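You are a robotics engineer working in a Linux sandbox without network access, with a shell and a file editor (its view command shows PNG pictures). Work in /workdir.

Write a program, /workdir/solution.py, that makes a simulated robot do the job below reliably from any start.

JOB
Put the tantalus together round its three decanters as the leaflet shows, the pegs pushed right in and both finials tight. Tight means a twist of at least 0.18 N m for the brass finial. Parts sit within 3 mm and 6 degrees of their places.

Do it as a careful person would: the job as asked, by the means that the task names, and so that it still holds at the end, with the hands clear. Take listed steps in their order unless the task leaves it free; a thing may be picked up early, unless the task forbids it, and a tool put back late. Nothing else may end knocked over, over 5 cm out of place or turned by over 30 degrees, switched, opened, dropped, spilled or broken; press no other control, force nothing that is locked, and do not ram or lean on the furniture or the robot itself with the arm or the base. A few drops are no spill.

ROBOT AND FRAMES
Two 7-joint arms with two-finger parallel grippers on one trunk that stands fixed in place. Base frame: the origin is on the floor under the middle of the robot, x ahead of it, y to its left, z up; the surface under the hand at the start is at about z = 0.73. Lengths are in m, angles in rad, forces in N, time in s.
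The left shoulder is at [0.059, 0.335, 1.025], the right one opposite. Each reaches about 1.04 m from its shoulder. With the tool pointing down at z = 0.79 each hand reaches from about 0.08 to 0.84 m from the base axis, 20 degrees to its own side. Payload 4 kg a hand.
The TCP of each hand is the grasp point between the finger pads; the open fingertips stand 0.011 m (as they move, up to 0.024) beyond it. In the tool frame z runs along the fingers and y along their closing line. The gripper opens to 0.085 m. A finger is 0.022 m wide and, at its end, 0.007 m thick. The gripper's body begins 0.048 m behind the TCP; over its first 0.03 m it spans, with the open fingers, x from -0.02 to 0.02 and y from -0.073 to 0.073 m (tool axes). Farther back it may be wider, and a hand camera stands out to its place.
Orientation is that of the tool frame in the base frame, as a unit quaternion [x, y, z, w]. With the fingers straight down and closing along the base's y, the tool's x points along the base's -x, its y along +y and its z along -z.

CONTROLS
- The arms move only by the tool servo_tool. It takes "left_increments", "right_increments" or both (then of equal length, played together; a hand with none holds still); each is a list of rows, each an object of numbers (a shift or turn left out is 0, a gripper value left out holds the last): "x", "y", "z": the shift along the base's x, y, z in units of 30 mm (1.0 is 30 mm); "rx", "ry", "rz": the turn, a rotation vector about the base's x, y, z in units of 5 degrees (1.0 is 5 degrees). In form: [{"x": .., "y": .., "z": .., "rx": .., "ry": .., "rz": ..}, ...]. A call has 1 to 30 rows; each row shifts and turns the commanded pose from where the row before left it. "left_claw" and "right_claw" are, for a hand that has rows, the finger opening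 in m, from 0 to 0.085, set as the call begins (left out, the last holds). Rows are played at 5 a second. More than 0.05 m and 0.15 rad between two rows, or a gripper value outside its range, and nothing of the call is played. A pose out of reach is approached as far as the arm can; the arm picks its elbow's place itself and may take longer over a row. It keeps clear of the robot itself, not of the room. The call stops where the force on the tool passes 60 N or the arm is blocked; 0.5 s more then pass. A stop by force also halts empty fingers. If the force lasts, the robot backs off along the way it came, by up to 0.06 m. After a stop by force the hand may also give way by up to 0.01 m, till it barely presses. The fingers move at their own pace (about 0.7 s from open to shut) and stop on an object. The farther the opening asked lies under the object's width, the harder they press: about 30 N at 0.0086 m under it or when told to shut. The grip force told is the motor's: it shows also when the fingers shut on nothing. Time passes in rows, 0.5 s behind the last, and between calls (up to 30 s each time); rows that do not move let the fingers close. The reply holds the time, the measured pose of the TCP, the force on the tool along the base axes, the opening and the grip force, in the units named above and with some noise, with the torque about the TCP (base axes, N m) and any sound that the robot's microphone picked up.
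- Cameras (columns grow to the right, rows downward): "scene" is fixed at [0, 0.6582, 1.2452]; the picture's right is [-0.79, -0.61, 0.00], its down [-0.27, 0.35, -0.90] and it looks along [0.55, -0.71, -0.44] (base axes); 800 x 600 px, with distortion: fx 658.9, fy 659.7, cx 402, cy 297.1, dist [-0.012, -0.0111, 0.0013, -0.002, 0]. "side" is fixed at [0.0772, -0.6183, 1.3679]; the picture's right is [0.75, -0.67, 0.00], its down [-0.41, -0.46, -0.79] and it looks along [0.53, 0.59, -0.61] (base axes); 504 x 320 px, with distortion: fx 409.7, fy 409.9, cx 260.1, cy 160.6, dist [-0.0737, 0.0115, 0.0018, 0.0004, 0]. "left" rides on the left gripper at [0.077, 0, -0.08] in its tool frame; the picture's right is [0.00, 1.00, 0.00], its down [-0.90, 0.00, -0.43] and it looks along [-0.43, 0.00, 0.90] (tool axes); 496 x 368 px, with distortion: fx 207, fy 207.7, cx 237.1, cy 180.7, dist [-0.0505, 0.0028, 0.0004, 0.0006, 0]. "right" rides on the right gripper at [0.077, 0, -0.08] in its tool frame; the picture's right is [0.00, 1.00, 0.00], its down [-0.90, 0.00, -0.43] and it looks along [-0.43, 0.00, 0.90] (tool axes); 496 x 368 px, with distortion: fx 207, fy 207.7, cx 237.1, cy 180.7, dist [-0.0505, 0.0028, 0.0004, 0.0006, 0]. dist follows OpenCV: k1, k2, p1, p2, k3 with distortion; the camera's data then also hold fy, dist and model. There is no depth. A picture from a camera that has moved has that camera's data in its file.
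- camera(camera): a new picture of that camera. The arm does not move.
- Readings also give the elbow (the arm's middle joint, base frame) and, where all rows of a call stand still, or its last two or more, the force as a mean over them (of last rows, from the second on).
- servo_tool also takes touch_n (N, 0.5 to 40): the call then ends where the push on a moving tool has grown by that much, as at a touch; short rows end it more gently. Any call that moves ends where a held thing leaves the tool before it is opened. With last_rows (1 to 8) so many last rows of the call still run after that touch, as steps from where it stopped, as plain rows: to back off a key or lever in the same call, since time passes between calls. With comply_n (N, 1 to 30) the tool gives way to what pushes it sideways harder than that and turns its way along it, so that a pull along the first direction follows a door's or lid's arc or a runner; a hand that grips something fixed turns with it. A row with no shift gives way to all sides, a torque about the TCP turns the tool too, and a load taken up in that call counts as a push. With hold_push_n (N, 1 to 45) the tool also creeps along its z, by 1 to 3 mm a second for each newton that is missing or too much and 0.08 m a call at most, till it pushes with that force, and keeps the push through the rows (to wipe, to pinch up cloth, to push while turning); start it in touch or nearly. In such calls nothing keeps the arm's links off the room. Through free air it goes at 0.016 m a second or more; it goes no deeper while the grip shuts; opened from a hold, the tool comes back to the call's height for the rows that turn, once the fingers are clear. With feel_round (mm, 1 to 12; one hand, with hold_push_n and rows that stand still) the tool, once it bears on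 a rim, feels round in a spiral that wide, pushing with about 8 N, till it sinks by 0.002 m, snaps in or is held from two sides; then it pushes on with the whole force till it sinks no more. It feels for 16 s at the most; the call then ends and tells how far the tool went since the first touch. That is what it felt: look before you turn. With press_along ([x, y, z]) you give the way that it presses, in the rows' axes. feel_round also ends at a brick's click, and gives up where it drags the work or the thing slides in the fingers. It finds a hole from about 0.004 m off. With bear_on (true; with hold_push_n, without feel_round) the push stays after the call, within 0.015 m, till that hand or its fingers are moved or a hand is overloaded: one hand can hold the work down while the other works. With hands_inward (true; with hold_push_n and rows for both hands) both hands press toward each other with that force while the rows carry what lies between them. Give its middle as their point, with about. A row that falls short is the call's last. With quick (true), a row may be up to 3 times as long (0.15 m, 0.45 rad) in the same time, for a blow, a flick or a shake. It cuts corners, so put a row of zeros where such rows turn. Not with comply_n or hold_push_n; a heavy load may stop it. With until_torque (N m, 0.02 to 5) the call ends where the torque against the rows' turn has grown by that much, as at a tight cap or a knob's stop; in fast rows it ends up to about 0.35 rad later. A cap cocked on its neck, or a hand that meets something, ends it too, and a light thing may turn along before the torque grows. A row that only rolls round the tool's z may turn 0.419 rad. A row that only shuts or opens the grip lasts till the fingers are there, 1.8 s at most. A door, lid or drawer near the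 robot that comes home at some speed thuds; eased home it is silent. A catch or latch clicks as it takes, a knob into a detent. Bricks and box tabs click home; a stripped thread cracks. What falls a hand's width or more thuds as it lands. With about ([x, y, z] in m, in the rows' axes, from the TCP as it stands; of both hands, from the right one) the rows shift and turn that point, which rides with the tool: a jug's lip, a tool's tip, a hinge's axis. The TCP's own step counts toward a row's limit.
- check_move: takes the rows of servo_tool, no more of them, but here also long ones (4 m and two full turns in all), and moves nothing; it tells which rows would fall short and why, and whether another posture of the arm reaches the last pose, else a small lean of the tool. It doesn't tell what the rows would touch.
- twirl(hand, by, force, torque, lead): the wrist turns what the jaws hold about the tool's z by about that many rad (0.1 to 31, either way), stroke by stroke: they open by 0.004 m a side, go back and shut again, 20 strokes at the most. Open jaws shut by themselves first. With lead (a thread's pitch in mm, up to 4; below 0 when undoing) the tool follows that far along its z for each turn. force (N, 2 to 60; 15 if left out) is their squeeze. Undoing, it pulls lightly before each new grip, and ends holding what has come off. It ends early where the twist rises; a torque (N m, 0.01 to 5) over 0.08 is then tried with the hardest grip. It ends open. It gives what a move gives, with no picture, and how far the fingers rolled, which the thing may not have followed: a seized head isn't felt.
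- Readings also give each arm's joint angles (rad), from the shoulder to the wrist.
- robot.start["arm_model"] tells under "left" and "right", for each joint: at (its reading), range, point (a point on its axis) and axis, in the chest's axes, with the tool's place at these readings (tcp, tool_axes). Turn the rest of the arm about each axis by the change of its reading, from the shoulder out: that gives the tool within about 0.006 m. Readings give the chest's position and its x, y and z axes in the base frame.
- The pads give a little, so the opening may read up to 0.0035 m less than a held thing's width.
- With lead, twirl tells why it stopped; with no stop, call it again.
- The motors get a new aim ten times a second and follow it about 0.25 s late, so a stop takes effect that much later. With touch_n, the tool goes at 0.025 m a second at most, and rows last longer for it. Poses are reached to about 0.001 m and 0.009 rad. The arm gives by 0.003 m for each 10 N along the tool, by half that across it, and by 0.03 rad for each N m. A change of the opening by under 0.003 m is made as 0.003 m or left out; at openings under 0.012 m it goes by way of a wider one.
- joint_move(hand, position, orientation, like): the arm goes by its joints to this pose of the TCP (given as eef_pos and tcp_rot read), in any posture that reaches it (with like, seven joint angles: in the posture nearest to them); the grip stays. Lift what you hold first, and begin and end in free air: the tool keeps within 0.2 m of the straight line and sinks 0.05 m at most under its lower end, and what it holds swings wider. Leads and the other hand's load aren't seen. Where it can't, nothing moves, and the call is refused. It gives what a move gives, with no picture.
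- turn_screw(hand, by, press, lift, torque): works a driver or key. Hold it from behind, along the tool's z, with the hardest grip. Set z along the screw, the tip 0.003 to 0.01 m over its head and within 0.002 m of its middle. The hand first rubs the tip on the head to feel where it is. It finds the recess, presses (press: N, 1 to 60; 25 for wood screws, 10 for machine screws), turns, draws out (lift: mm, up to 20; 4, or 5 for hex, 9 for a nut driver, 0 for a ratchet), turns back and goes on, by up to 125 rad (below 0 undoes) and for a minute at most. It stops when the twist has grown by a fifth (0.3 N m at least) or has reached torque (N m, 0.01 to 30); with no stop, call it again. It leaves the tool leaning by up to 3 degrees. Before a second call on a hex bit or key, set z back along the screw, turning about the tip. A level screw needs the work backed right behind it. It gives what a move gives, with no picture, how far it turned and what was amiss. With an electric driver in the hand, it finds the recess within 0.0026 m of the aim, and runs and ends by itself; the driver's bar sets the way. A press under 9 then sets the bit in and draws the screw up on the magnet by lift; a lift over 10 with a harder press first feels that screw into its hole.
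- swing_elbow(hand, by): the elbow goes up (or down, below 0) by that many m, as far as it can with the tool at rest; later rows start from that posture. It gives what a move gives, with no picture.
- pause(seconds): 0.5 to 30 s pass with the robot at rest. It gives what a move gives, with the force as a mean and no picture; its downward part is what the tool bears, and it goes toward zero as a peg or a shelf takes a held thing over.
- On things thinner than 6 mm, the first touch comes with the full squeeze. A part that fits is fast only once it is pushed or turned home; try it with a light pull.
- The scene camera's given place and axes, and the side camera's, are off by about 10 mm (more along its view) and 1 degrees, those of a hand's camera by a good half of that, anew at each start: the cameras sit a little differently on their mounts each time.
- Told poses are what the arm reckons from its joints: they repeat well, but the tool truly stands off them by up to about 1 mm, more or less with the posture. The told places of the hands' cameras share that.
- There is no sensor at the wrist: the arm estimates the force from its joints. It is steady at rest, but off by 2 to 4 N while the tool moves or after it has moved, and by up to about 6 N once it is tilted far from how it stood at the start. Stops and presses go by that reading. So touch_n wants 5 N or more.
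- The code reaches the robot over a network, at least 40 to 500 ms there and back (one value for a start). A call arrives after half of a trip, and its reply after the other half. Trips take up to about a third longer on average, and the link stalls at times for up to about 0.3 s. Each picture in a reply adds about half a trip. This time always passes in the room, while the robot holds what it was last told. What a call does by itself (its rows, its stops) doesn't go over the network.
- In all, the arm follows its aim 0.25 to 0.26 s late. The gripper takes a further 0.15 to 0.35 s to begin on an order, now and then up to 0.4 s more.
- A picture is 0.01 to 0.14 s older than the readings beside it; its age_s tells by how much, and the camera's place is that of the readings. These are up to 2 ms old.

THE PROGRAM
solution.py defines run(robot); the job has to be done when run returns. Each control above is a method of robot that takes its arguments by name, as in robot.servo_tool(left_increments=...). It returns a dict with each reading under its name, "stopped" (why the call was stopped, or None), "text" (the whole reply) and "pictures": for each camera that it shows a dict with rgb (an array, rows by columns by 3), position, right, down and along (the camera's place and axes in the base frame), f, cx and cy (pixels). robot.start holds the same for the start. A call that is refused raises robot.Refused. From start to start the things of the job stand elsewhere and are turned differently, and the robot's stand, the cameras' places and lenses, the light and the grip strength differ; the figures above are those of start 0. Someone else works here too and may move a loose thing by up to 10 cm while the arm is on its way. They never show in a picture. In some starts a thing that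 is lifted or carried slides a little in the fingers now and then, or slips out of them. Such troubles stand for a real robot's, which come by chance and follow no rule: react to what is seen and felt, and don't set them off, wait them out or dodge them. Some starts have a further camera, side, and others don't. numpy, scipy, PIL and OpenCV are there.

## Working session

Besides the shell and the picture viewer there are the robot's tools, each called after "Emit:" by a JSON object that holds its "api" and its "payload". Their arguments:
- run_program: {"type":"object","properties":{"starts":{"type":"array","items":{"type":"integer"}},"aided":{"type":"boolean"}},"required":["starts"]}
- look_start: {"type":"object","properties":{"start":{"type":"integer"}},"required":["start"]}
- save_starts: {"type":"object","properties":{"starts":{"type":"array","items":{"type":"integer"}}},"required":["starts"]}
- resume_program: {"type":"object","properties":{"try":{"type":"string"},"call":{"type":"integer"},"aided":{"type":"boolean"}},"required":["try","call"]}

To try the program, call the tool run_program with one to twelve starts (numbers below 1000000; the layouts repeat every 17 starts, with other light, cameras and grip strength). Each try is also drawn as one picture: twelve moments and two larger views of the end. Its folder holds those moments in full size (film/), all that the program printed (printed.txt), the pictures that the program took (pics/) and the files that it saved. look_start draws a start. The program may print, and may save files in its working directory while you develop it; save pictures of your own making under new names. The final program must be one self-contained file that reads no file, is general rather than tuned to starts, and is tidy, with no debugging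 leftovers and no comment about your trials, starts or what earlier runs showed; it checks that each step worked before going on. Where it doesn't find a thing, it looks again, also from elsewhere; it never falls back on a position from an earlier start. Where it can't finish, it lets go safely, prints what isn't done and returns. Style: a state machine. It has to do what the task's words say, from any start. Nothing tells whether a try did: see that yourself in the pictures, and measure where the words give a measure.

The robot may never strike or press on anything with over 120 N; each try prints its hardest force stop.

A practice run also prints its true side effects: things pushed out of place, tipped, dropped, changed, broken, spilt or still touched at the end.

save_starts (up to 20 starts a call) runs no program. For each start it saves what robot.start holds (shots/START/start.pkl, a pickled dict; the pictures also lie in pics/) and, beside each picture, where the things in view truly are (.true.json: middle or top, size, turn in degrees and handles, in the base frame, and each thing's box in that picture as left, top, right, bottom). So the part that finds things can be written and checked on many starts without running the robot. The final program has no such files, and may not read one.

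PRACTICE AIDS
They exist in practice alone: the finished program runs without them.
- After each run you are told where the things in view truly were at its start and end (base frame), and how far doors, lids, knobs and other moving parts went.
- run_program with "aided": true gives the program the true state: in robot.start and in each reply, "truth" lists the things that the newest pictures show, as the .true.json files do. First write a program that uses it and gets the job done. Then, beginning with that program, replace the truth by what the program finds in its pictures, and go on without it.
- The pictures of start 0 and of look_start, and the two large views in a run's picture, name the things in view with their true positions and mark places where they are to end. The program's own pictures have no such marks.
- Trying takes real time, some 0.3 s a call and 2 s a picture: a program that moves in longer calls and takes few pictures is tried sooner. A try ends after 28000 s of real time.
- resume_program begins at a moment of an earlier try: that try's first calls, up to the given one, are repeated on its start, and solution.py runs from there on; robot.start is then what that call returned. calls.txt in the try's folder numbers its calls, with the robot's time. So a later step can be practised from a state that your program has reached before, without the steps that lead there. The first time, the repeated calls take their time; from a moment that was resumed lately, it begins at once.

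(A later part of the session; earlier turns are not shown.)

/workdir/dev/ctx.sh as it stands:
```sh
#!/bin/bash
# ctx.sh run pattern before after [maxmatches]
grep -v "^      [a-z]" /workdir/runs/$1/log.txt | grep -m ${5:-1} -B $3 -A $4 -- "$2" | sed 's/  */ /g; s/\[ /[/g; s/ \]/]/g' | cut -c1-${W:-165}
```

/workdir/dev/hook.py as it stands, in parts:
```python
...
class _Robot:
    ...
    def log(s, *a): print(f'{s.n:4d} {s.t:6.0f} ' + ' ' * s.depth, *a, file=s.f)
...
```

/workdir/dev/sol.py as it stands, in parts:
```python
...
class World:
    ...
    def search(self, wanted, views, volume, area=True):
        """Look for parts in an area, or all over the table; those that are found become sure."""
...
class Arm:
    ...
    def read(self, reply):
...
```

```bash
cd /workdir; cat > dev/t82.py <<'EOF'
import glob,re,sys
for f in sorted(glob.glob('/workdir/runs/02[2-6]_*/log.txt')):
    L=open(f).read().split('\n'); out=[]
    for i,l in enumerate(L):
        if re.search(r'push [\d.]+ lim (14|21)\b',l) or (re.search(r'push [\d.]+ lim (22|36)',l) and any('drive_home' in x for x in L[max(0,i-25):i])):
            for m in L[i+1:i+70]:
                g=re.search(r'-> gone (\S+) (\S+)',m)
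                if g: out.append(f"{l.split()[-1]}:{g[1]}/{g[2]}"); break
    print(f.split('/')[3], ' '.join(out))
EOF
python3 dev/t82.py | cut -c1-170
```

```text
022_start14 14:19.7/8 21:44.4/8 22:22.5/25 14:21.2/4 21:42.0/6 22:25.2/24
022_start15 14:19.3/5 21:45.6/5 22:19.9/24 14:17.8/14 21:46.2/11 22:23.7/24
022_start17 14:21.3/11 21:42.2/9 22:22.1/24 14:19.9/12 21:43.7/9 22:22.9/24
022_start18 14:20.9/7 21:41.8/6 22:21.7/24 14:20.5/10 21:40.5/7 22:24.9/25
022_start20 14:20.4/11 21:37.6/24 22:25.3/24 14:19.7/7 21:42.1/6 22:25.4/28
022_start23 14:20.2/5 21:42.9/3 22:23.8/25 14:20.2/8 21:42.9/6 22:22.1/25
022_start24 14:20.9/10 21:43.6/8 22:20.8/25 14:21.8/9 21:42.4/5 22:19.9/22
022_start25 14:21.1/12 21:41.9/7 22:21.6/24 14:20.7/3 21:42.5/2 22:22.7/24
023_start22 
023_start27 14:20.6/8 21:42.4/4 22:22.3/25 14:8.2/18 14:19.8/8 21:42.9/10 22:23.9/23
023_start28 
023_start29 
023_start30 14:20.5/12 21:41.9/9 22:23.5/25 14:19.5/12 21:43.8/8 22:22.3/25
023_start33 14:20.8/7 21:42.9/6 22:22.8/27 14:21.4/8 21:41.2/6 22:23.5/26
023_start37 
023_start40 14:19.0/7 21:43.8/6 22:22.8/26 14:20.0/11 21:43.0/11 22:23.7/25
024_start19 14:7.5/16 14:4.4/17 14:2.7/16 14:1.2/15 14:0.8/15 14:1.3/15 14:37.6/4 21:26.2/6 14:19.6/9 21:43.8/7 22:23.7/23
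024_start21 14:21.3/8 21:42.1/9 22:22.0/25 14:21.6/9 21:42.6/5 22:21.0/22
024_start22 14:19.4/8 21:42.9/5 22:23.2/25 14:20.0/8 21:43.9/6 22:18.8/24
024_start26 14:9.4/18 14:11.9/15 14:11.4/16 14:11.3/15 14:11.8/16 14:12.3/15 14:20.8/12 21:41.9/6 22:22.0/26 14:9.4/15 14:10.0/16 14:12.1/15 14:11.1/14 14:11.5/14 14:11.9
024_start28 14:19.7/8 21:43.8/7 22:21.1/24 14:20.7/6 21:43.4/4 22:21.1/25
024_start29 14:21.6/5 21:39.7/5 22:23.7/25 14:21.0/12 21:43.0/7 22:22.3/23 36:6.7/inf
024_start31 14:19.1/11 21:43.4/9 22:23.8/25 14:21.4/6 21:42.6/6 22:22.3/25
024_start32 14:19.9/6 21:43.2/5 22:22.6/23 14:22.0/10 21:39.5/9 22:25.5/27
024_start37 14:20.4/8 21:41.9/5 22:22.9/24 14:19.6/8 21:42.0/6 22:24.1/24
025_start19 14:19.7/9 21:44.8/7 22:22.7/23 14:20.2/11 21:42.4/7 22:24.8/26 36:17.6/inf 22:3.4/22
025_start21 14:20.9/9 21:42.5/5 22:22.1/26 14:6.5/14 14:5.0/16 14:6.0/18 14:6.6/15 14:19.9/7 21:42.6/7 22:23.4/23
025_start26 14:21.4/10 21:41.1/8 22:23.1/26 14:20.3/6 21:42.6/3 22:23.8/25
025_start34 14:21.3/10 21:41.4/8 22:24.9/24 14:19.1/8 21:44.8/3 22:21.9/25
025_start35 14:20.8/10 21:42.3/5 22:21.6/24 14:21.7/7 21:42.1/6 22:21.5/23
025_start36 14:21.8/11 21:40.1/8 22:24.9/23 14:20.4/10 21:43.3/9 22:22.1/26
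025_start38 14:20.0/12 21:42.3/10 22:23.7/25 14:19.9/6 21:43.4/7 22:21.5/24
025_start39 14:21.3/11 21:42.8/7 22:20.7/24 14:20.5/6 21:43.5/6 22:22.4/25
026_start35 14:20.2/9 21:41.7/6 22:24.0/25 14:21.3/6 21:42.2/5 22:21.8/25
026_start41 14:20.3/8 21:43.2/6 22:21.7/22 14:19.7/11 21:44.6/7 22:20.1/26
026_start42 14:19.4/12 21:43.9/10 22:23.8/24 14:11.2/17 14:23.5/-0 21:38.3/12
026_start43 14:13.8/14
026_start44 14:19.4/10 21:43.6/8 22:21.6/26 14:21.3/13 21:40.7/12 22:22.4/22
026_start45 14:21.7/6 21:39.3/5 22:25.1/25 14:20.5/13 21:42.2/10 22:22.5/22
026_start46 14:21.0/12 21:42.2/9 22:21.2/25 14:21.7/11 21:41.7/10 22:20.7/24
026_start47 14:21.1/10 21:42.5/7 22:24.0/24 14:19.4/13 21:43.6/10 22:26.5/22
```

```bash
cd /workdir/dev; W=170 bash ctx.sh 026_start42 "not seen in its place" 52 3
```

```text
 537 875 fit plinth q 0.94 x1 d [0.3 -0.1 0. 0. 0. -0.2] err [4.9 -0.1 -0.1] tilt 0/0 yaw -88.6/-88.0
 542 880 fit peg held q 1.00 x1 d [0. -0.2 -0.3 -0. 0.4 0.1] err [2. 0.9 0.4] tilt 90/90
 542 880 fit plinth q 0.92 x2 d [0.7 -1. 0. 0. 0. -0.3] err [5.7 -1. -0.1] tilt 0/0 yaw -88.9/-88.0
 544 882 fit peg held q 1.00 x1 d [-0. 0. 0. 0. -0.1 0.1] err [2.2 0. 0.1] tilt 90/90
 544 882 fit plinth q 0.93 x3 d [0.5 -0.6 0. 0. 0. -0.3] err [6.1 -1.6 -0.1] tilt 0/0 yaw -89.3/-88.0
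 548 886 fit peg held q 1.00 x1 d [0. -0. 0. 0. -0.1 0.] err [2. 0.1 0.1] tilt 90/90
 548 886 fit plinth q 0.96 x4 d [0. -0.2 0. 0. 0. -0.1] err [6.1 -1.9 -0.1] tilt 0/0 yaw -89.4/-88.0
 549 888 push 20.0 lim 14
 550 889 l [4.9 0.1 0.] F [-4.1 0.1 -1.1] | r [0. -0.1 0.] F [2.4 0.5 -0.5]
 551 891 l [6. 0.4 -0.3] F [-4.8 -0.2 -2.4] | r [0.1 0. 0.1] F [2.9 0.4 -0.5]
 552 893 l [2. -1.5 0.2] F [-9.9 1.7 -0.6] | r [1.8 0.1 1.] F [5.7 0.5 -0.7]
 553 895 l [0.9 -0.4 -0.2] F [-13.7 1.5 -0.] | r [0.6 -0.3 0.] F [10. 1.1 -1.1]
 554 896 l [0. 0.5 -0.3] F [-16.6 0.8 0.2] | r [0.2 0. -0.1] F [13.7 2.1 -1.5]
 555 898 l [0.1 0.3 0.3] F [-19.8 0.6 0.4] | r [0. 0. 0.] F [17.9 1.9 -1.5]
 556 900 l [0.4 2.9 0.9] F [-6.6 -2. -2.5] | r [-7.4 -0.3 -1.4] F [9.7 0.7 0.5]
 556 900 -> gone 11.2 17
 557 901 line_up 
 558 901 fit peg held q 1.00 x1 d [-0. -0.3 -1.7 -0.1 2.5 -0.5] err [1.6 0.6 -0.7] tilt 92/89
 558 901 fit plinth q 0.93 x1 d [-7.2 1.5 0. 0. 0. -1.] err [4. -0.4 -0.1] tilt 0/0 yaw -90.4/-90.0
 560 903 go l [444 -214 762 0 -23 -1] n2 2s twist 94/84 bend 0.78 q [0.967, 1.047, -0.311, 1.227, 0.853, 0.88, 1.494]
 565 908 fit peg held q 1.00 x1 d [-0. 0.1 -0.5 0. 0.8 0.3] err [1.6 -0.1 0.2] tilt 91/90
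 565 908 fit plinth q 0.86 x1 d [-8.8 1.1 0. 0. 0. -3.2] err [4.2 4.7 -0.1] tilt 0/0 yaw -93.7/-93.0
 567 910 go l [430 -201 762 0 -24 -4] n2 2s twist 96/85 bend 0.70 q [0.976, 1.002, -0.295, 1.346, 0.902, 0.805, 1.459]
 572 915 fit peg held q 1.00 x1 d [-0.1 0.5 -0.9 0.1 1.3 0.6] err [1.6 0.2 -1.] tilt 91/89
 572 915 fit plinth q 0.85 x1 d [-9.4 1.5 0. 0. 0. -3.1] err [3.8 4.3 -0.1] tilt 0/0 yaw -96.8/-96.0
 574 917 go l [414 -194 762 -1 -26 -8] n2 2s twist 100/90 bend 0.60 q [1.005, 0.956, -0.26, 1.468, 0.981, 0.709, 1.396]
 579 922 fit peg held q 1.00 x1 d [-0.1 -0.4 -0.9 0.2 1.5 -1.1] err [2.3 0.5 -0.6] tilt 91/89
 579 922 fit plinth q 0.74 x1 d [2.8 -1.5 0. 0. 0. -3.7] err [9.5 6.7 -0.1] tilt 0/0 yaw -100.5/-103.0
 581 924 go l [410 -183 761 0 -27 -10] n2 2s twist 102/93 bend 0.55 q [1.019, 0.932, -0.23, 1.539, 1.031, 0.661, 1.356]
 589 934 push 20.0 lim 14
 590 935 l [6.4 -2.1 0.5] F [-1.8 -1.2 0.8] | r [0. 0. 0.] F [1.5 0.7 -1.]
 591 937 l [5.7 -0.6 -0.4] F [-3.3 -1.6 0.3] | r [0. 0. 0.] F [1.5 0.8 -1.]
 592 939 l [5.4 0.2 -1.3] F [-3.1 -0.1 -0.6] | r [0. 0. 0.] F [1.5 0.8 -1.1]
 593 941 l [5.9 -0.6 1.9] F [-0.3 1. -2.2] | r [0.1 0. -0.1] F [1.5 0.7 -1.]
 593 941 -> gone 23.5 -0
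 593 941 push 38.5 lim 21
 594 942 l [3. -2.2 0.] F [-3. 1.3 -0.5] | r [-0.1 0. 0.1] F [1.6 0.8 -1.1]
 595 944 l [5.3 -1.7 1.2] F [-4.2 -0.8 0.2] | r [0. 0. 0.] F [1.5 0.7 -1.]
 596 946 l [7. 0. 0.4] F [-4.6 -2.4 2.8] | r [0. 0. 0.1] F [1.5 0.8 -1.]
 597 948 l [6.4 -0.1 -1.] F [-4.5 -2.9 3.3] | r [0. -0.1 -0.1] F [1.5 0.7 -1.]
 598 950 l [5.6 0. -1.8] F [-3.9 -1.8 3.3] | r [0. 0. -0.3] F [-1.1 0.9 -0.3]
 599 952 l [4.7 -1.7 0.4] F [-6.5 -1. 1.4] | r [1. -0.5 0.3] F [3.3 1.6 -2.4]
 600 953 l [1.8 -1. -0.1] F [-10.2 -0.1 1.6] | r [2.2 -0.6 0.1] F [7.1 0.5 -3.6]
 601 955 l [0.5 -0.3 -0.2] F [-12. 0.3 1.2] | r [-1.2 0.1 0.] F [10.1 -0.7 -5.1]
 602 957 l [3.3 -0.4 0.5] F [-13. -0.2 0.3] | r [-2. 0.2 0.1] F [11.1 -2. -3.8]
 603 959 l [-1.8 2.5 -0.2] F [-6.7 -2.2 -0.7] | r [-1.7 1.8 -0.3] F [7.2 -1.8 -2.]
 604 960 l [-0.6 1.1 0.1] F [-3.3 -2.2 -2.5] | r [-0.4 0.5 -0.2] F [3.4 -0.9 -1.3]
 604 960 -> gone 38.3 12
 607 964 measure 
 607 964 fit plinth q 0.42 x1 d [14.9 8. 0. 0. 0. 1.4] err [-13.5 8.8 -0.1] tilt 0/0 yaw -99.1/-99.0
 607 964 fit peg q 0.71 x1 d [-1.3 -6.6 -1.4 -0. -0. -4.1] err [21.6 -4.3 -0.9] tilt 90/89
 607 964 -> out inf
 607 964 SETBACK the peg is not seen in its place
 607 964 RECOVER cpu 107
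 611 975 go l [429 470 1050 0 0 79] n2 5s twist 59/59 bend 1.33 q [-0.38, 0.215, -0.019, 1.6, 0.005, 1.325, 2.114]
 613 980 go r [430 -470 1050 0 0 280] n3 4s twist 305/300 bend 1.33 q [-0.124, 0.218, 0.307, 1.604, -0.068, 1.332, 2.185]
```

```bash
cd /workdir; cat > dev/t83.py <<'EOF'
import glob,re,sys
import numpy as np
num=lambda s:[float(x) for x in s.split()]
for f in sorted(glob.glob('/workdir/runs/'+sys.argv[1]+'/log.txt')):
    L=open(f).read().split('\n')
    for i,l in enumerate(L):
        if re.search(r'push 20.0 lim',l):
            g=0; out=[]; n=0
            for m in L[i+1:i+70]:
                if '-> gone' in m:
                    n+=1; out.append('|')
                    if n==2: break
                    continue
                v=re.findall(r'\[([^\]]*)\]',m)
                if 'push' in m: continue
                if len(v)!=4: break
                a,fa,b,fb=map(num,v); g+=a[0]-b[0]
                out.append(f"{g:.0f}:{-fa[0]:.0f}/{fb[0]:.0f}")
            print(f.split('/')[3][:3]+'_'+f.split('/')[3][9:], ' '.join(out[:int(sys.argv[2])]))
EOF
python3 dev/t83.py '026*' 20 | cut -c1-200;  python3 dev/t83.py '024_start26' 20 | head -7| cut -c1-200; python3 dev/t83.py '025_start21' 20 | cut -c1-200;  python3 dev/t83.py '022_start20' 24 | cut -c1-200; grep -n "PEG_\|PLINTH_FRONT" src/a_geometry.py | head -20
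```

```text
026_35 5:-0/1 10:4/2 14:7/3 15:10/6 20:10/10 20:4/4 | 22:9/6 26:10/8 32:10/10 38:10/8 44:10/9 50:12/9 56:10/10 62:10/9 62:4/5 |
026_35 6:2/0 11:2/0 15:6/3 18:7/5 21:7/7 21:3/4 | 24:7/5 29:8/6 34:7/8 40:7/8 46:6/9 52:7/8 58:7/8 63:8/6 63:4/5 |
026_41 6:2/4 10:5/5 13:8/7 17:9/11 20:8/11 19:1/6 | 21:7/8 26:8/9 31:7/10 37:7/11 43:8/10 49:7/11 55:7/11 62:7/10 61:3/8 |
026_41 5:-1/5 9:3/6 11:6/8 13:8/10 15:10/14 19:10/15 20:5/11 20:3/8 | 20:8/10 24:9/13 29:10/14 35:10/14 42:10/12 48:10/12 54:10/12 59:10/12 64:10/12 64:5/8 |
026_42 6:1/2 11:6/2 12:9/5 12:12/10 16:13/14 19:13/13 19:7/10 19:4/7 | 19:13/8 22:14/12 27:14/14 32:15/14 39:16/14 46:14/12 52:15/12 58:15/12 63:14/13 63:6/10 |
026_42 5:4/2 11:5/3 11:10/6 11:14/10 11:17/14 11:20/18 19:7/10 |
026_42 6:2/2 12:3/2 18:3/2 23:0/2 | 26:3/2 32:4/2 39:5/2 45:4/2 51:4/-1 54:6/3 54:10/7 56:12/10 61:13/11 61:7/7 61:3/3 |
026_43 6:2/3 11:4/3 11:10/6 11:12/11 14:15/14 14:9/10 14:6/6 14:4/3 |
026_44 6:-1/-2 8:2/0 9:5/3 11:9/8 13:10/9 19:10/10 20:6/7 20:3/3 | 19:9/7 21:11/11 27:12/12 33:13/11 40:13/11 45:12/11 51:12/12 57:11/12 63:10/12 63:7/8 |
026_44 6:2/1 10:4/1 10:8/6 11:11/10 12:13/13 17:14/13 21:14/13 21:8/8 21:6/6 21:5/4 | 22:11/6 22:13/10 25:14/13 33:14/12 39:15/12 44:14/12 50:15/12 56:15/12 62:17/13
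026_45 6:-1/2 9:4/4 13:5/6 17:6/6 22:5/7 22:1/4 | 26:5/4 32:4/4 37:5/6 43:6/6 49:5/6 56:6/5 61:6/5 62:2/2 |
026_45 6:1/3 9:2/3 13:6/5 13:8/8 14:10/13 19:12/13 20:12/12 21:7/9 21:2/6 | 21:9/8 22:12/11 27:13/13 33:13/13 39:12/12 46:13/12 52:13/12 59:12/12 63:12/11 63:6/8
026_46 6:3/2 9:6/4 10:9/8 11:14/12 16:14/11 21:14/12 21:8/9 21:5/6 | 22:10/9 23:13/12 27:13/15 34:13/14 40:14/14 46:14/14 53:14/13 59:14/14 63:14/14 63:7/10 |
026_46 6:2/1 11:5/2 12:8/5 14:11/9 17:10/11 22:11/11 22:6/8 21:5/6 21:2/3 | 21:7/4 22:10/8 23:11/12 30:11/13 36:12/12 41:13/12 48:14/11 54:14/11 60:11/11 63:11/10
026_47 6:-2/2 11:3/2 13:7/5 15:10/7 19:10/10 21:9/10 21:3/6 21:2/3 | 21:8/7 25:9/10 29:9/12 35:8/13 42:9/11 48:9/10 55:9/10 60:9/9 63:9/9 64:5/7 |
026_47 6:-1/1 11:3/1 11:8/6 12:11/10 14:12/13 19:13/14 19:6/10 19:3/7 | 19:10/9 22:11/12 27:13/13 33:15/13 38:14/13 46:14/12 52:14/12 58:13/12 63:14/12 62:9/8 62:5/4
024_26 6:1/3 9:6/4 9:11/6 10:14/10 9:18/16 9:12/14 9:7/9 9:6/4 9:6/1 8:1/-1 |
024_26 6:0/-1 11:2/-1 12:7/2 12:12/7 12:16/14 12:8/10 11:4/7 |
024_26 6:1/4 11:3/4 11:8/6 11:14/11 11:18/15 11:11/14 10:7/9 11:7/5 11:5/-1 |
024_26 5:1/-1 10:5/0 10:9/2 11:13/8 11:16/14 11:11/11 11:5/6 |
024_26 6:1/1 11:2/1 12:8/4 12:13/9 12:16/12 11:10/12 12:7/7 11:4/4 |
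024_26 6:2/1 11:4/1 12:8/5 12:12/9 12:16/14 12:12/12 12:8/7 12:4/3 |
024_26 6:2/1 10:5/2 12:8/4 13:9/6 16:12/9 21:12/9 21:5/7 21:4/6 | 21:8/9 24:10/10 28:11/13 34:10/12 40:10/12 46:11/12 53:10/10 59:10/6 62:10/7 63:7/8 |
025_21 6:-0/-1 9:4/1 12:6/6 16:8/7 21:8/8 21:3/2 | 23:8/5 28:8/6 33:7/8 39:8/7 46:7/7 53:8/6 59:9/6 64:8/6 64:4/4 |
025_21 5:-1/-2 6:4/2 7:8/7 7:12/11 6:5/9 6:1/4 |
025_21 5:-1/2 5:4/4 5:8/9 5:12/13 5:7/10 4:3/7 4:-0/2 |
025_21 5:-1/1 6:5/4 6:9/9 6:12/13 6:17/17 6:10/14 6:7/8 6:3/4 |
025_21 6:-1/0 6:5/3 7:9/7 7:12/12 6:6/8 6:3/5 6:1/-1 |
025_21 6:-2/-1 9:2/1 13:4/2 17:5/5 20:5/6 20:0/3 | 22:5/4 27:6/4 33:5/6 38:5/6 45:5/5 51:5/5 56:6/5 62:8/5 62:1/1 |
022_20 6:3/2 10:6/2 12:8/6 13:12/7 17:13/9 20:13/10 20:8/9 20:6/6 | 20:12/7 24:12/9 29:14/11 34:13/12 41:12/11 46:13/9 52:12/10 54:18/14 56:23/19 57:29/26 57:29/32 49:28/23 51:19/20 51:18/18 50:14/13
022_20 6:-0/-0 11:2/-0 15:7/2 17:7/3 20:6/5 20:2/2 | 22:8/3 27:7/2 31:8/5 36:8/6 43:7/5 49:8/4 55:10/3 61:8/4 61:0/2 |
258:PLINTH_TOP, PLINTH_FRONT, POCKET_FLOOR, POCKET_PITCH = 34 * MM, 47.5 * MM, 20 * MM, 72 * MM
259:POST_SPAN, PEG_HEIGHT, PEG_HEAD, PEG_LENGTH = 128 * MM, 19.5 * MM, 16 * MM, 88 * MM
284:PEG_PAIR = Shape(turned=[(shift(Y * y * MM), profile / MM) for y in (0, 56) for _, profile in PEG.turned])
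299:PEG_REST = Shape(blocks=[((0, 0, 8.9), (59.4, 99.4, 17.8))],
```

```bash
cd /workdir/dev; W=150 bash ctx.sh 026_start42 "537  *875" 17 0; echo ...; W=150 bash ctx.sh 026_start42 "not seen in its place" 0 400 | grep -v " go [lr]\| fit [a-z]* \(stopper\|decanter\)\|fit \(bar\|finial\|leaflet\|post\)" | head -48
```

```text
 509 833 fit plinth q 0.94 x1 d [-0.6 1.6 0. 0. 0. 0.2] err [1.8 0.3 -0.1] tilt 0/0 yaw -87.9/-88.0
 509 833 fit peg q 0.82 x1 d [-0. -0.2 -0. 0. -0. -0.] err [1.4 0.4 0.5] tilt 90/90
 509 833 -> out 0.0
 511 837 PEGS cpu 102
 513 842 go r [430 -470 1051 0 0 280] n3 5s twist 305/300 bend 1.33 q [-0.122, 0.216, 0.302, 1.604, -0.063, 1.332, 2.183]
 514 842 take peg left [438. -87. 760. -0. -20. 0.] -> [517. -217. 764. -0. -20. 2.] 
 516 844 go l [419 -87 812 0 -20 0] n2 2s twist 97/84 bend 0.61 q [0.817, 0.759, -0.325, 1.689, 0.859, 0.717, 1.442]
 517 844 fit peg q 0.86 x1 d [-0.2 0.2 0. -0. -0. 0.4] err [2.1 1.7 0.6] tilt 90/90
 523 852 fit peg q 0.85 x2 d [-0. -1. -0. 0. 0. -0.4] err [2. 0.6 0.6] tilt 90/90
 529 861 -> w 15.4 F [0. -1.2 -2.8]
 531 864 go l [454 -219 763 0 -20 2] n3 3s twist 91/79 bend 0.86 q [0.93, 1.084, -0.353, 1.121, 0.791, 0.953, 1.557]
 532 864 fit plinth q 0.93 x1 d [2.8 -0.3 0. 0. 0. -0.6] err [4.6 0.1 -0.1] tilt 0/0 yaw -88.5/-88.0
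 532 864 back_up 
 534 870 go r [674 -244 816 -25 0 181] n3 6s twist 208/198 bend 1.13 q [0.093, 1.0, 0.368, 1.133, -0.792, 1.248, 0.494]
 536 875 -> [663 -222 767 -25 0 182] F [2.4 0.3 -0.5]
 536 875 feed 
 536 875 line_up 
 537 875 fit peg held q 1.00 x1 d [0. 0.5 -0.1 -0. 0.6 0.8] err [1.6 1.1 0.7] tilt 91/90
...
 607 964 SETBACK the peg is not seen in its place
 607 964 RECOVER cpu 107
 613 980 REVIEW cpu 107
 613 980 look_round 
 621 994 SWING right [0.39, 0.74, 0.83, 1.69, -0.98, 1.3, -0.75] -> [0.18, 0.65, 0.46, 1.68, -0.79, 1.13, -0.9] elbow [0.313, -0.292, 1.359] None
 625 1001 SWING right [1.13, 0.52, 0.7, 2.01, 0.1, 0.5, -1.15] -> [0.76, 0.46, 0.17, 2.0, 0.6, 0.58, -1.62] elbow [0.199, -0.206, 1.402] None
 628 1006 -> 4 views
 628 1006 measure 
 628 1006 fit plinth q 0.87 x4 d [13. -8.1 0. 0. 0. 0.1] err [0.4 0.6 -0.1] tilt 0/0 yaw -99.0/-99.0
 628 1006 fit peg q 0.32 x4 d [0.2 0.3 -2.1 -0.1 -0.6 -0.4] err [37.2 -5.6 -1.6] tilt 89/89
 628 1006 -> out inf
 628 1006 SEEK cpu 108
 628 1006 look_round 
 629 1009 SWING right [0.3, 0.9, -0.6, 1.26, 0.76, 1.5, 0.56] -> [0.54, 0.82, -0.11, 1.28, 0.44, 1.35, 0.78] elbow [0.325, -0.179, 1.314] None
 633 1014 SWING right [-0.09, 0.66, -0.56, 1.48, 0.37, 1.11, 2.07] -> [0.23, 0.59, -0.02, 1.5, 0.01, 1.06, 2.37] elbow [0.289, -0.281, 1.375] None
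 638 1025 SWING right [0.32, 0.74, 0.81, 1.61, -0.94, 1.34, -0.78] -> [0.12, 0.66, 0.46, 1.61, -0.75, 1.19, -0.92] elbow [0.319, -0.305, 1.356] None
 644 1035 -> 4 views
 644 1035 look_round 
 658 1061 -> 4 views
 658 1061 SURVEY cpu 114
 663 1072 SWING left [0.18, 0.51, -0.56, 1.34, 0.27, 1.35, 2.57] -> [0.3, 0.48, -0.35, 1.35, 0.16, 1.34, 2.65] elbow [0.246, 0.28, 1.399] None
 679 1090 SWING left [0.72, 0.62, 0.6, 1.15, -0.34, 1.47, -1.24] -> [0.64, 0.6, 0.43, 1.14, -0.24, 1.44, -1.31] elbow [0.256, 0.193, 1.371] None
 699 1116 look_round 
 708 1136 SWING right [0.74, 0.79, 0.55, 1.32, -0.42, 1.14, -1.19] -> [0.68, 0.77, 0.44, 1.32, -0.34, 1.12, -1.24] elbow [0.293, -0.149, 1.325] None
 714 1142 -> 4 views
 714 1142 look_round 
 728 1162 -> 4 views
 728 1162 look_round 
 739 1194 SWING left [1.34, 1.0, 0.58, 1.26, -0.16, 0.74, -0.95] -> [1.21, 0.95, 0.3, 1.26, 0.18, 0.74, -1.18] elbow [0.187, 0.01, 1.267] None
 742 1200 -> 4 views
 742 1200 look_round 
 753 1223 SWING right [1.38, 1.01, 1.15, 1.79, -0.61, 0.86, -1.13] -> [0.98, 0.74, 0.39, 1.78, 0.26, 0.75, -1.92] elbow [0.224, -0.098, 1.335] None
 759 1232 -> 4 views
 759 1232 SETBACK not found: peg
 759 1232 RECOVER cpu 134
 762 1238 SWING right [-0.15, 0.83, -0.85, 1.73, 0.75, 0.95, 1.08] -> [0.17, 0.66, -0.3, 1.74, 0.27, 0.77, 1.49] elbow [0.315, -0.291, 1.357] None
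 764 1242 REVIEW cpu 134
 764 1242 SEEK cpu 134
 764 1242 look_round 
 777 1262 -> 4 views
 777 1262 look_round 
 785 1283 SWING right [1.23, 0.93, 1.0, 1.81, -0.47, 0.74, -1.17] -> [0.86, 0.73, 0.36, 1.8, 0.31, 0.7, -1.88] elbow [0.249, -0.119, 1.336] None
 791 1293 -> 4 views
 791 1293 SEEK cpu 140
 791 1293 MAKE_ROOM cpu 140
 791 1293 POSTS cpu 141
 791 1293 PEGS cpu 141
 792 1293 take finial right [492. -163. 757. 0. 0. 270.] -> [610. -435. 757. 0. 0. 270.] stop
```

```bash
cd /workdir; sed -n '/^class World/,$p' src/c_search.py
```

```text
class World:
    """What is known of the table and of the things on it."""

    def __init__(self):
        self.plinth, self.bar = Part("plinth", PLINTH, "wood"), Part("bar", BAR, "wood")
        self.posts = [Part("post", POST, "wood") for _ in range(2)]
        self.pegs = [Part("peg", PEG, "brass") for _ in range(2)]
        self.finials = [Part("finial", FINIAL, "brass") for _ in range(2)]
        self.decanters = [Part(f"{colour} decanter", DECANTER, colour) for colour in ORDER]
        self.stoppers = [Part(f"{colour} stopper", STOPPER, colour) for colour in ORDER]
        self.peg_rest, self.lamps = Part("peg rest", PEG_REST, "seam"), Part("wall lamps", LAMPS, "brass")
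        self.fixtures = [Part("leaflet", LEAFLET, "paper"), Part("rack", RACK, "seam"), self.peg_rest, self.lamps]
        self.pieces = [self.bar, *self.posts, *self.decanters, *self.stoppers,
                       *self.pegs, *self.finials]
        self.parts = [self.plinth, *self.fixtures, *self.pieces]
        self.table, self.top = np.zeros(CELLS[:2], np.uint8), np.zeros((0, 2))

    def note_table(self, bare, corners):
        """Add to what is known of the table: the mask of its free cells and its corners.

        The wall lamps that overhang it are counted from its near left corner.
        """
        corners = np.vstack([self.top, corners])
        self.top = np.array([corners.min(0), corners.max(0)])
        self.table |= bare & self.over_table(FLOOR, 0.01)
        self.put(self.lamps, shift([*self.top.diagonal(), TABLE]))

    def over_table(self, points, margin):
        return ((points[..., :2] > self.top[0] - margin) & (points[..., :2] < self.top[1] + margin)).all(-1)

    def around(self, *left_out):
        """The things whose place is known, but for some."""
        return [part for part in self.parts if part.sure and part not in left_out]

    def loose(self):
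        return [part for part in self.pieces if part.sure and not part.slot]

    def clearance(self, parts):
        """For each floor cell, the distance to parts, to unknown things and to the table's rim."""
        free = np.pad(self.table & self.over_table(FLOOR, -0.01) & (1 - footprints(parts)), 1)
        return cv2.distanceTransform(free, cv2.DIST_L2, 5)[1:-1, 1:-1] * CELL[0]

    def ground(self, area):
        """The places in an area where a thing could lie: on the table, and on other things."""
        heights = np.where(self.over_table(FLOOR, 0.005), 0.0, -1.0)
        for part in self.around():
            near = footprints([part]) > 0
            local = apply(inv(part.pose), FLOOR[near] + 5 * MM * Z)
            top = np.full(len(local), part.shape.high[2] if part.shape in FLAT_TOPPED else -1)
            for x, y, radius, floor in part.shape.holes if part is self.plinth else ():
                top[norm(local[:, :2] - (x, y), axis=1) < radius] = floor
            covered = (part.shape.distance(local) < 0) | (part.shape is LEAFLET)
            heights[near] = np.where(covered, top, heights[near])
        places = FLOOR + heights[..., None] * Z
        return places[area & (heights == 0)], places[area & (heights > 0)]

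    def put(self, part, pose):
        """Note a part's pose; what is fitted to the plinth goes with it."""
        for rider in self.pieces if part is self.plinth else ():
            if rider.slot:
                rider.pose = pose @ inv(part.pose) @ rider.pose
        part.pose, part.sure = pose, True

    def best_views(self, part, pose, views):
        """The five views that show a part at a pose best, of those that show a good deal of it."""
        points, others = apply(pose, part.shape.probes(part.colour)[0][::4]), self.around(part)
        shown = {view: view.shows(points, view.project(points), others).mean() for view in views}
        return sorted((view for view in views if shown[view] > 0.15),
                      key=lambda view: -shown[view] / norm(view.pose[:3, 3] - points.mean(0)))[:5]

    def refit(self, part, pose, views, reach=8, firmness=LEVEL, mounts=()):
        """Fit a part from a pose on; gives the new pose and how well it matches, up to 1."""
        others = self.around(part)
        flat = firmness is LEVEL and resting(part.shape, pose)
        pose, share = fit_edges(views, part.shape, pose, firmness, others, reach, mounts)
        pose = at_rest(part.shape, pose) if flat else lying(part.shape, pose)
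        enough = 0.25 if part.colour == "seam" else 0.67
        return pose, share * np.sqrt(min(1, agreement(part, pose, views, others) / enough))

    def follow_up(self, part, views, near=LEVEL, far=LEVEL):
        """Fit a part where it is thought to be or, if that matches clearly better, farther off.

        Cut glass shows so many edges that a free fit matches it almost anywhere, while the
        outline of a decanter shows only in part. A long part that has been shifted along
        itself still half matches where it was.
        """
        def wide_fit(start):
            return self.refit(part, self.refit(part, start, views, 16, far)[0], views, 3, far)

        margin = 0.08 if far is LEVEL else 0.35 if part.colour in ORDER else 0.18
        fits = [(*self.refit(part, part.pose, views, 3, near), 0), (*wide_fit(part.pose), margin)]
        if far is LEVEL and part.colour == "wood" and fits[1][1] < 0.75:
            fits += [(*wide_fit(start), 0.2) for start in slid(part.shape, part.pose, np.linspace(-0.1, 0.1, 12))]
        pose, quality, _ = max(fits, key=lambda fit: fit[1] - fit[2])
        return part.shape.like(pose, part.pose), quality * (1.5 if part.shape is DECANTER else 1)

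    def follow_load(self, part, view, taken_at):
        """The pose of a part in the fingers: where it was, or slid down between the pads.

        It may have slid as the tool stands now, as it stood at the taking, or on the way.
        """
        firmness = doubt(HELD_WOOD if part.colour == "wood" else HELD, view.tool)
        ups = [view.tool[:3, :3] @ unit(tool[2, :3] * (1, 0, 1)) for tool in (view.tool, taken_at)]
        ups = ups[:1] if ups[0] @ ups[1] > 0.9 else [*ups, unit(sum(ups))]
        best, best_merit = part.pose, FOUND
        for sag, up in [(0, Z), *itertools.product((1.5, 3, 4.5, *range(6, 40, 2)), ups)]:
            if sag > 10 and best_merit > 0.6:
                break
            pose, quality = self.refit(part, shift(-sag * MM * up) @ part.pose, [view], 3, firmness)
            merit = quality - (SLIDE_MARGINS[part.shape] + 0.007 * sag if sag else 0)
            if merit > best_merit:
                best, best_merit = pose if sag or part.colour not in ORDER else part.pose, merit
        if part.shape is PEG and view.tool[:3, 0] @ best[:3, 2] < 0 and view.width > 12 * MM:
            pose, quality = fit_tip(view, best)
            best = pose if quality > 0.6 else best
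        return part.shape.like(best, part.pose)

    def find_upright(self, part, pose, views):
        """Note just where a post or a decanter stands in the plinth, if the views show that."""
        if part.shape is DECANTER:
            pose, quality = fit_mouth(views, pose, self.around(part))
        else:
            pose, quality = fit_edges(views, POST, pose, STANDING, self.around(part), 4)
        if quality > (0.25 if part.shape is DECANTER else 0.4):
            part.pose = pose

    def reorient(self, part, views):
        """Try every way in which a part can lie where it was found, and keep the best match."""
        height = max(0, apply(part.pose, part.shape.skin)[:, 2].min() - TABLE)
        place = shift([*part.centre[:2], TABLE + height * (height > 4 * MM)])
        fits = [self.refit(part, part.pose, views)]
        for rest in part.shape.rests if part.shape in (STOPPER, FINIAL) else ():
            fits += [self.refit(part, place @ heading @ rest, views) for heading in headings(part.shape, rest, 8)]
        pose = max(fits, key=lambda fit: fit[1])[0]
        level = self.refit(part, pose, views, 4)
        propped = self.refit(part, self.refit(part, pose, views, 6, PROPPED)[0], views, 4, PROPPED)
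        part.pose, quality = propped if propped[1] > level[1] + 0.1 else level
        part.sure = quality > FOUND

    def guesses(self, part, volume, area):
        """Poses that a part may be in, with their odds, the likeliest kinds first."""
        on_table, raised = self.ground(area & (part.shape is LEAFLET or FLOOR[..., 0] < FARTHEST))
        if part.shape is PEG and self.peg_rest.sure:
            yield from ((1.2, self.peg_rest.pose @ groove) for groove in GROOVES)
        if part is self.peg_rest:
            pairs = volume.candidates(Part("pegs", PEG_PAIR, "brass"), IN_GROOVE, on_table, 5)
            yield from ((1.2, pair @ inv(GROOVES[0])) for pair in pairs)
        if part.pose is not None:
            yield 1, part.pose
            yield from ((1, self.plinth.pose @ pose) for pose in part.dropped_in)
        usual, *unusual = part.shape.rests
        kinds = [(1, usual, on_table, 5), *((0.75, rest, on_table, 3) for rest in unusual)]
        if part in self.pieces:
            kinds += [(0.65, rest, raised, 2) for rest in part.shape.rests]
        for odds, rest, places, count in kinds:
            yield from ((odds, pose) for pose in volume.candidates(part, rest, places, count))

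    def search(self, wanted, views, volume, area=True):
        """Look for parts in an area, or all over the table; those that are found become sure."""
        for part in self.around():
            volume.take_out(part)
        for part in wanted:
            odds, pose = self.best_guess(part, self.guesses(part, volume, area), views)
            if odds and part.shape in (POST, BAR, PEG, PEG_REST, RACK):
                middle = shift(apply(pose, part.shape.middle)[0])
                ways, shifts = (pose, middle @ turn(Z * np.pi) @ inv(middle) @ pose), np.arange(-2, 3) * 11 * MM
                rivals = [(odds, start) for way in ways for start in slid(part.shape, way, shifts)]
                odds, pose = self.best_guess(part, rivals, views)
            if odds:
                self.put(part, part.shape.like(pose, turn(Z * -np.pi / 2)) if part is self.plinth else pose)
                volume.take_out(part)

    def best_guess(self, part, guesses, views):
        """The odds and the fitted pose of the guess that matches best; odds of 0 if none does."""
        best, best_merit = (0, None), 0
        for odds, pose in guesses:
            if best_merit > 0.8 * odds and odds < min(1, best[0]):
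                break
            near = self.best_views(part, pose, views)
            for pixels in (8, 8, 4):
                pose, quality = self.refit(part, pose, near, pixels)
            if quality > FOUND and odds * quality > best_merit and self.has_room(part, pose):
                best, best_merit = (odds, pose), odds * quality
        return best

    def has_room(self, part, pose):
        """Whether a part could be at a pose: over the table, and not within another part."""
        points = apply(pose, part.shape.probes(part.colour)[0])
        return self.over_table(points.mean(0), 0) and all(
            (other.shape.distance(apply(inv(other.pose), points)) < -MM).mean() < 0.15
            for other in self.around(part, self.peg_rest))
```

```bash
cd /workdir/dev; W=170 bash ctx.sh 026_start42 "left arm fell short" 9 36 | grep -v "REVIEW\|SEEK\|MAKE_ROOM\|POSTS"
```

```text
 837 1356 fit plinth q 0.72 x1 d [-17.3 2.3 0. 0. 0. -3.5] err [7.3 6.1 -0.1] tilt 0/0 yaw -102.5/-105.0
 837 1356 back_up 
 838 1358 SWING right [-0.77, 0.26, -0.53, 1.58, 0.13, 1.34, 1.97] -> [-0.77, 0.26, -0.53, 1.58, 0.13, 1.34, 1.97] elbow [0.131, -0.408, 1.432] None
 840 1362 go r [627 -266 810 -34 -10 159] n2 5s twist 188/197 bend 1.03 q [-0.351, 0.944, -0.264, 1.401, -0.504, 0.944, 0.148]
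 842 1367 -> [619 -232 765 -34 -10 159] F [1.6 0.1 -0.8]
 842 1367 feed 
 842 1367 line_up 
 843 1367 fit peg held q 1.00 x1 d [-0.3 0.1 -3.8 0.9 5.5 0.2] err [11. -1. -5.8] tilt 95/84
 843 1367 fit plinth q 0.88 x1 d [-3.7 -2.4 0. 0. 0. -2.4] err [2.6 2.7 -0.1] tilt 0/0 yaw -104.9/-104.0
 846 1371 SETBACK the left arm fell short of its goal
 846 1371 RECOVER cpu 143
 849 1379 go r [430 -469 1050 0 0 280] n2 5s twist 293/300 bend 1.32 q [-0.759, 0.255, -0.518, 1.587, 0.134, 1.333, 1.97]
 849 1379 put_anywhere 
 852 1384 go l [448 -377 790 -16 -21 -26] n3 5s twist 55/34 bend 0.70 q [0.855, 1.227, -0.635, 0.836, 0.789, 0.785, 2.176]
 852 1384 put_down 
 853 1384 fit peg held q 1.00 x1 d [0. 0. 0. -0. -0. 0.] err [8.3 -6.4 2.5] tilt 94/75
 855 1387 lower F [-3.4 -0.3 -2.3]
 858 1393 -> [0.6 -0.9 -0.2 0. -0.1 -0.3] F [-0.9 0.9 -2.6]
 861 1397 fit peg q 0.82 x1 d [2.5 -2.5 0. -0. 0. -0.5] err [10.1 -8.6 -13.] tilt 94/89
 862 1399 SWING left [0.83, 1.14, -0.62, 0.98, 0.8, 0.74, 2.12] -> [0.98, 1.07, -0.19, 0.99, 0.24, 0.63, 2.4] elbow [0.269, 0.026, 1.227] None
 864 1405 go l [431 471 1051 0 0 80] n2 6s twist 50/60 bend 1.33 q [0.112, 0.239, 0.618, 1.607, -0.143, 1.344, 2.271]
 864 1405 PEGS cpu 145
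 865 1405 take peg right [460. -389. 756. 0. -4. 149.] -> [445. -171. 756. 0. -4. 90.] stop
 866 1407 SWING right [-0.76, 0.26, -0.52, 1.59, 0.13, 1.33, 1.97] -> [-0.76, 0.26, -0.52, 1.59, 0.13, 1.33, 1.97] elbow [0.131, -0.406, 1.433] None
 869 1413 STOPPED stopped in row 3 (right hand): the force on the tool passed its limit at 79 N (the readings are from after the stop); the commanded pose is now the me
 869 1413 SETBACK stopped in row 3 (right hand): the force on the tool passed its limit at 79 N (the readings are from after the stop); the commanded pose is now the meas
 869 1413 RECOVER cpu 145
 873 1421 go r [429 -470 1051 0 0 280] n2 5s twist 294/300 bend 1.32 q [-0.742, 0.248, -0.487, 1.59, 0.124, 1.328, 1.984]
 873 1421 PEGS cpu 146
 874 1421 take peg right [460. -389. 758. 0. -4. 149.] -> [445. -171. 758. 0. -4. 90.] stop
 877 1428 STOPPED stopped in row 3 (right hand): the force on the tool passed its limit at 73 N (the readings are from after the stop); the commanded pose is now the me
 877 1428 SETBACK stopped in row 3 (right hand): the force on the tool passed its limit at 73 N (the readings are from after the stop); the commanded pose is now the meas
 877 1428 RECOVER cpu 147
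 881 1437 go r [430 -470 1049 0 -1 280] n2 5s twist 293/300 bend 1.32 q [-0.745, 0.253, -0.501, 1.592, 0.134, 1.326, 1.974]
```

```bash
cd /workdir/dev; cat ed.py; grep -n "class Setback" -A8 ../src/a_geometry.py; for r in 024_start26 025_start21 023_start27; do grep -A3 "gone [0-9]*\.[0-9] 1[4-9]" ../runs/$r/log.txt | grep "fit plinth" | sed 's/  */ /g' | cut -c1-100 | head -6; done
```

```text
import glob
def sub(a,b,f=None):
    F=[g for g in sorted(glob.glob('/workdir/src/*.py')) if (f is None or g.split('/')[-1].startswith(f)) and a in open(g).read()]
    assert len(F)==1,(F,a)
    s=open(F[0]).read(); assert s.count(a)==1,(s.count(a),a); open(F[0],'w').write(s.replace(a,b))
23:class Setback(Exception):
24-    """A step did not go as it should; the message tells how."""
25-
26-
27-class Blocked(Setback):
28-    """An arm did not get on."""
29-
30-
31-# ---------------------------------------------------------------- frames
 458 796 fit plinth q 0.96 x1 d [-0.6 -0.7 0. 0. 0. 0.5] err [-0.8 0.5 -0.1] tilt 0/0 yaw -89.0/-89.
 473 818 fit plinth q 0.93 x1 d [-3.3 -0.3 0. 0. 0. 1. ] err [-1.9 0.3 -0.1] tilt 0/0 yaw -87.9/-88.
 504 861 fit plinth q 0.96 x1 d [-1.4 0.1 0. 0. 0. 0.4] err [-1.6 0.3 -0.1] tilt 0/0 yaw -87.4/-88.0
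 526 893 fit plinth q 0.94 x1 d [-3.2 0.2 0. 0. 0. 1. ] err [-1.5 1.4 -0.1] tilt 0/0 yaw -86.3/-86.0
 552 929 fit plinth q 0.94 x1 d [-2.1 0.1 0. 0. 0. 0.5] err [-1.1 0.6 -0.1] tilt 0/0 yaw -85.7/-86.0
 585 975 fit plinth q 0.96 x1 d [-2.2 -0.3 0. 0. 0. 0.7] err [-0.9 -0.3 -0.1] tilt 0/0 yaw -84.7/-85
 374 747 fit plinth q 0.94 x1 d [-1.2 -0.1 0. 0. 0. -0.8] err [ 3.5 4.9 -0.1] tilt 0/0 yaw -88.4/-88
 388 772 fit plinth q 0.94 x1 d [-1.7 0.8 0. 0. 0. -0.8] err [ 4.8 5.6 -0.1] tilt 0/0 yaw -89.2/-89.
 421 824 fit plinth q 0.85 x1 d [-4.3 -3.4 0. 0. 0. -0.2] err [ 2.5 1.1 -0.1] tilt 0/0 yaw -89.6/-89
 454 876 fit plinth q 0.89 x1 d [-2.1 0.1 0. 0. 0. -0.1] err [ 4.2 0.3 -0.1] tilt 0/0 yaw -90.7/-90.
 575 899 fit plinth q 0.98 x1 d [-0.2 1.4 0. 0. 0. -1. ] err [ 0.6 3.2 -0.1] tilt 0/0 yaw -85.8/-86.
```

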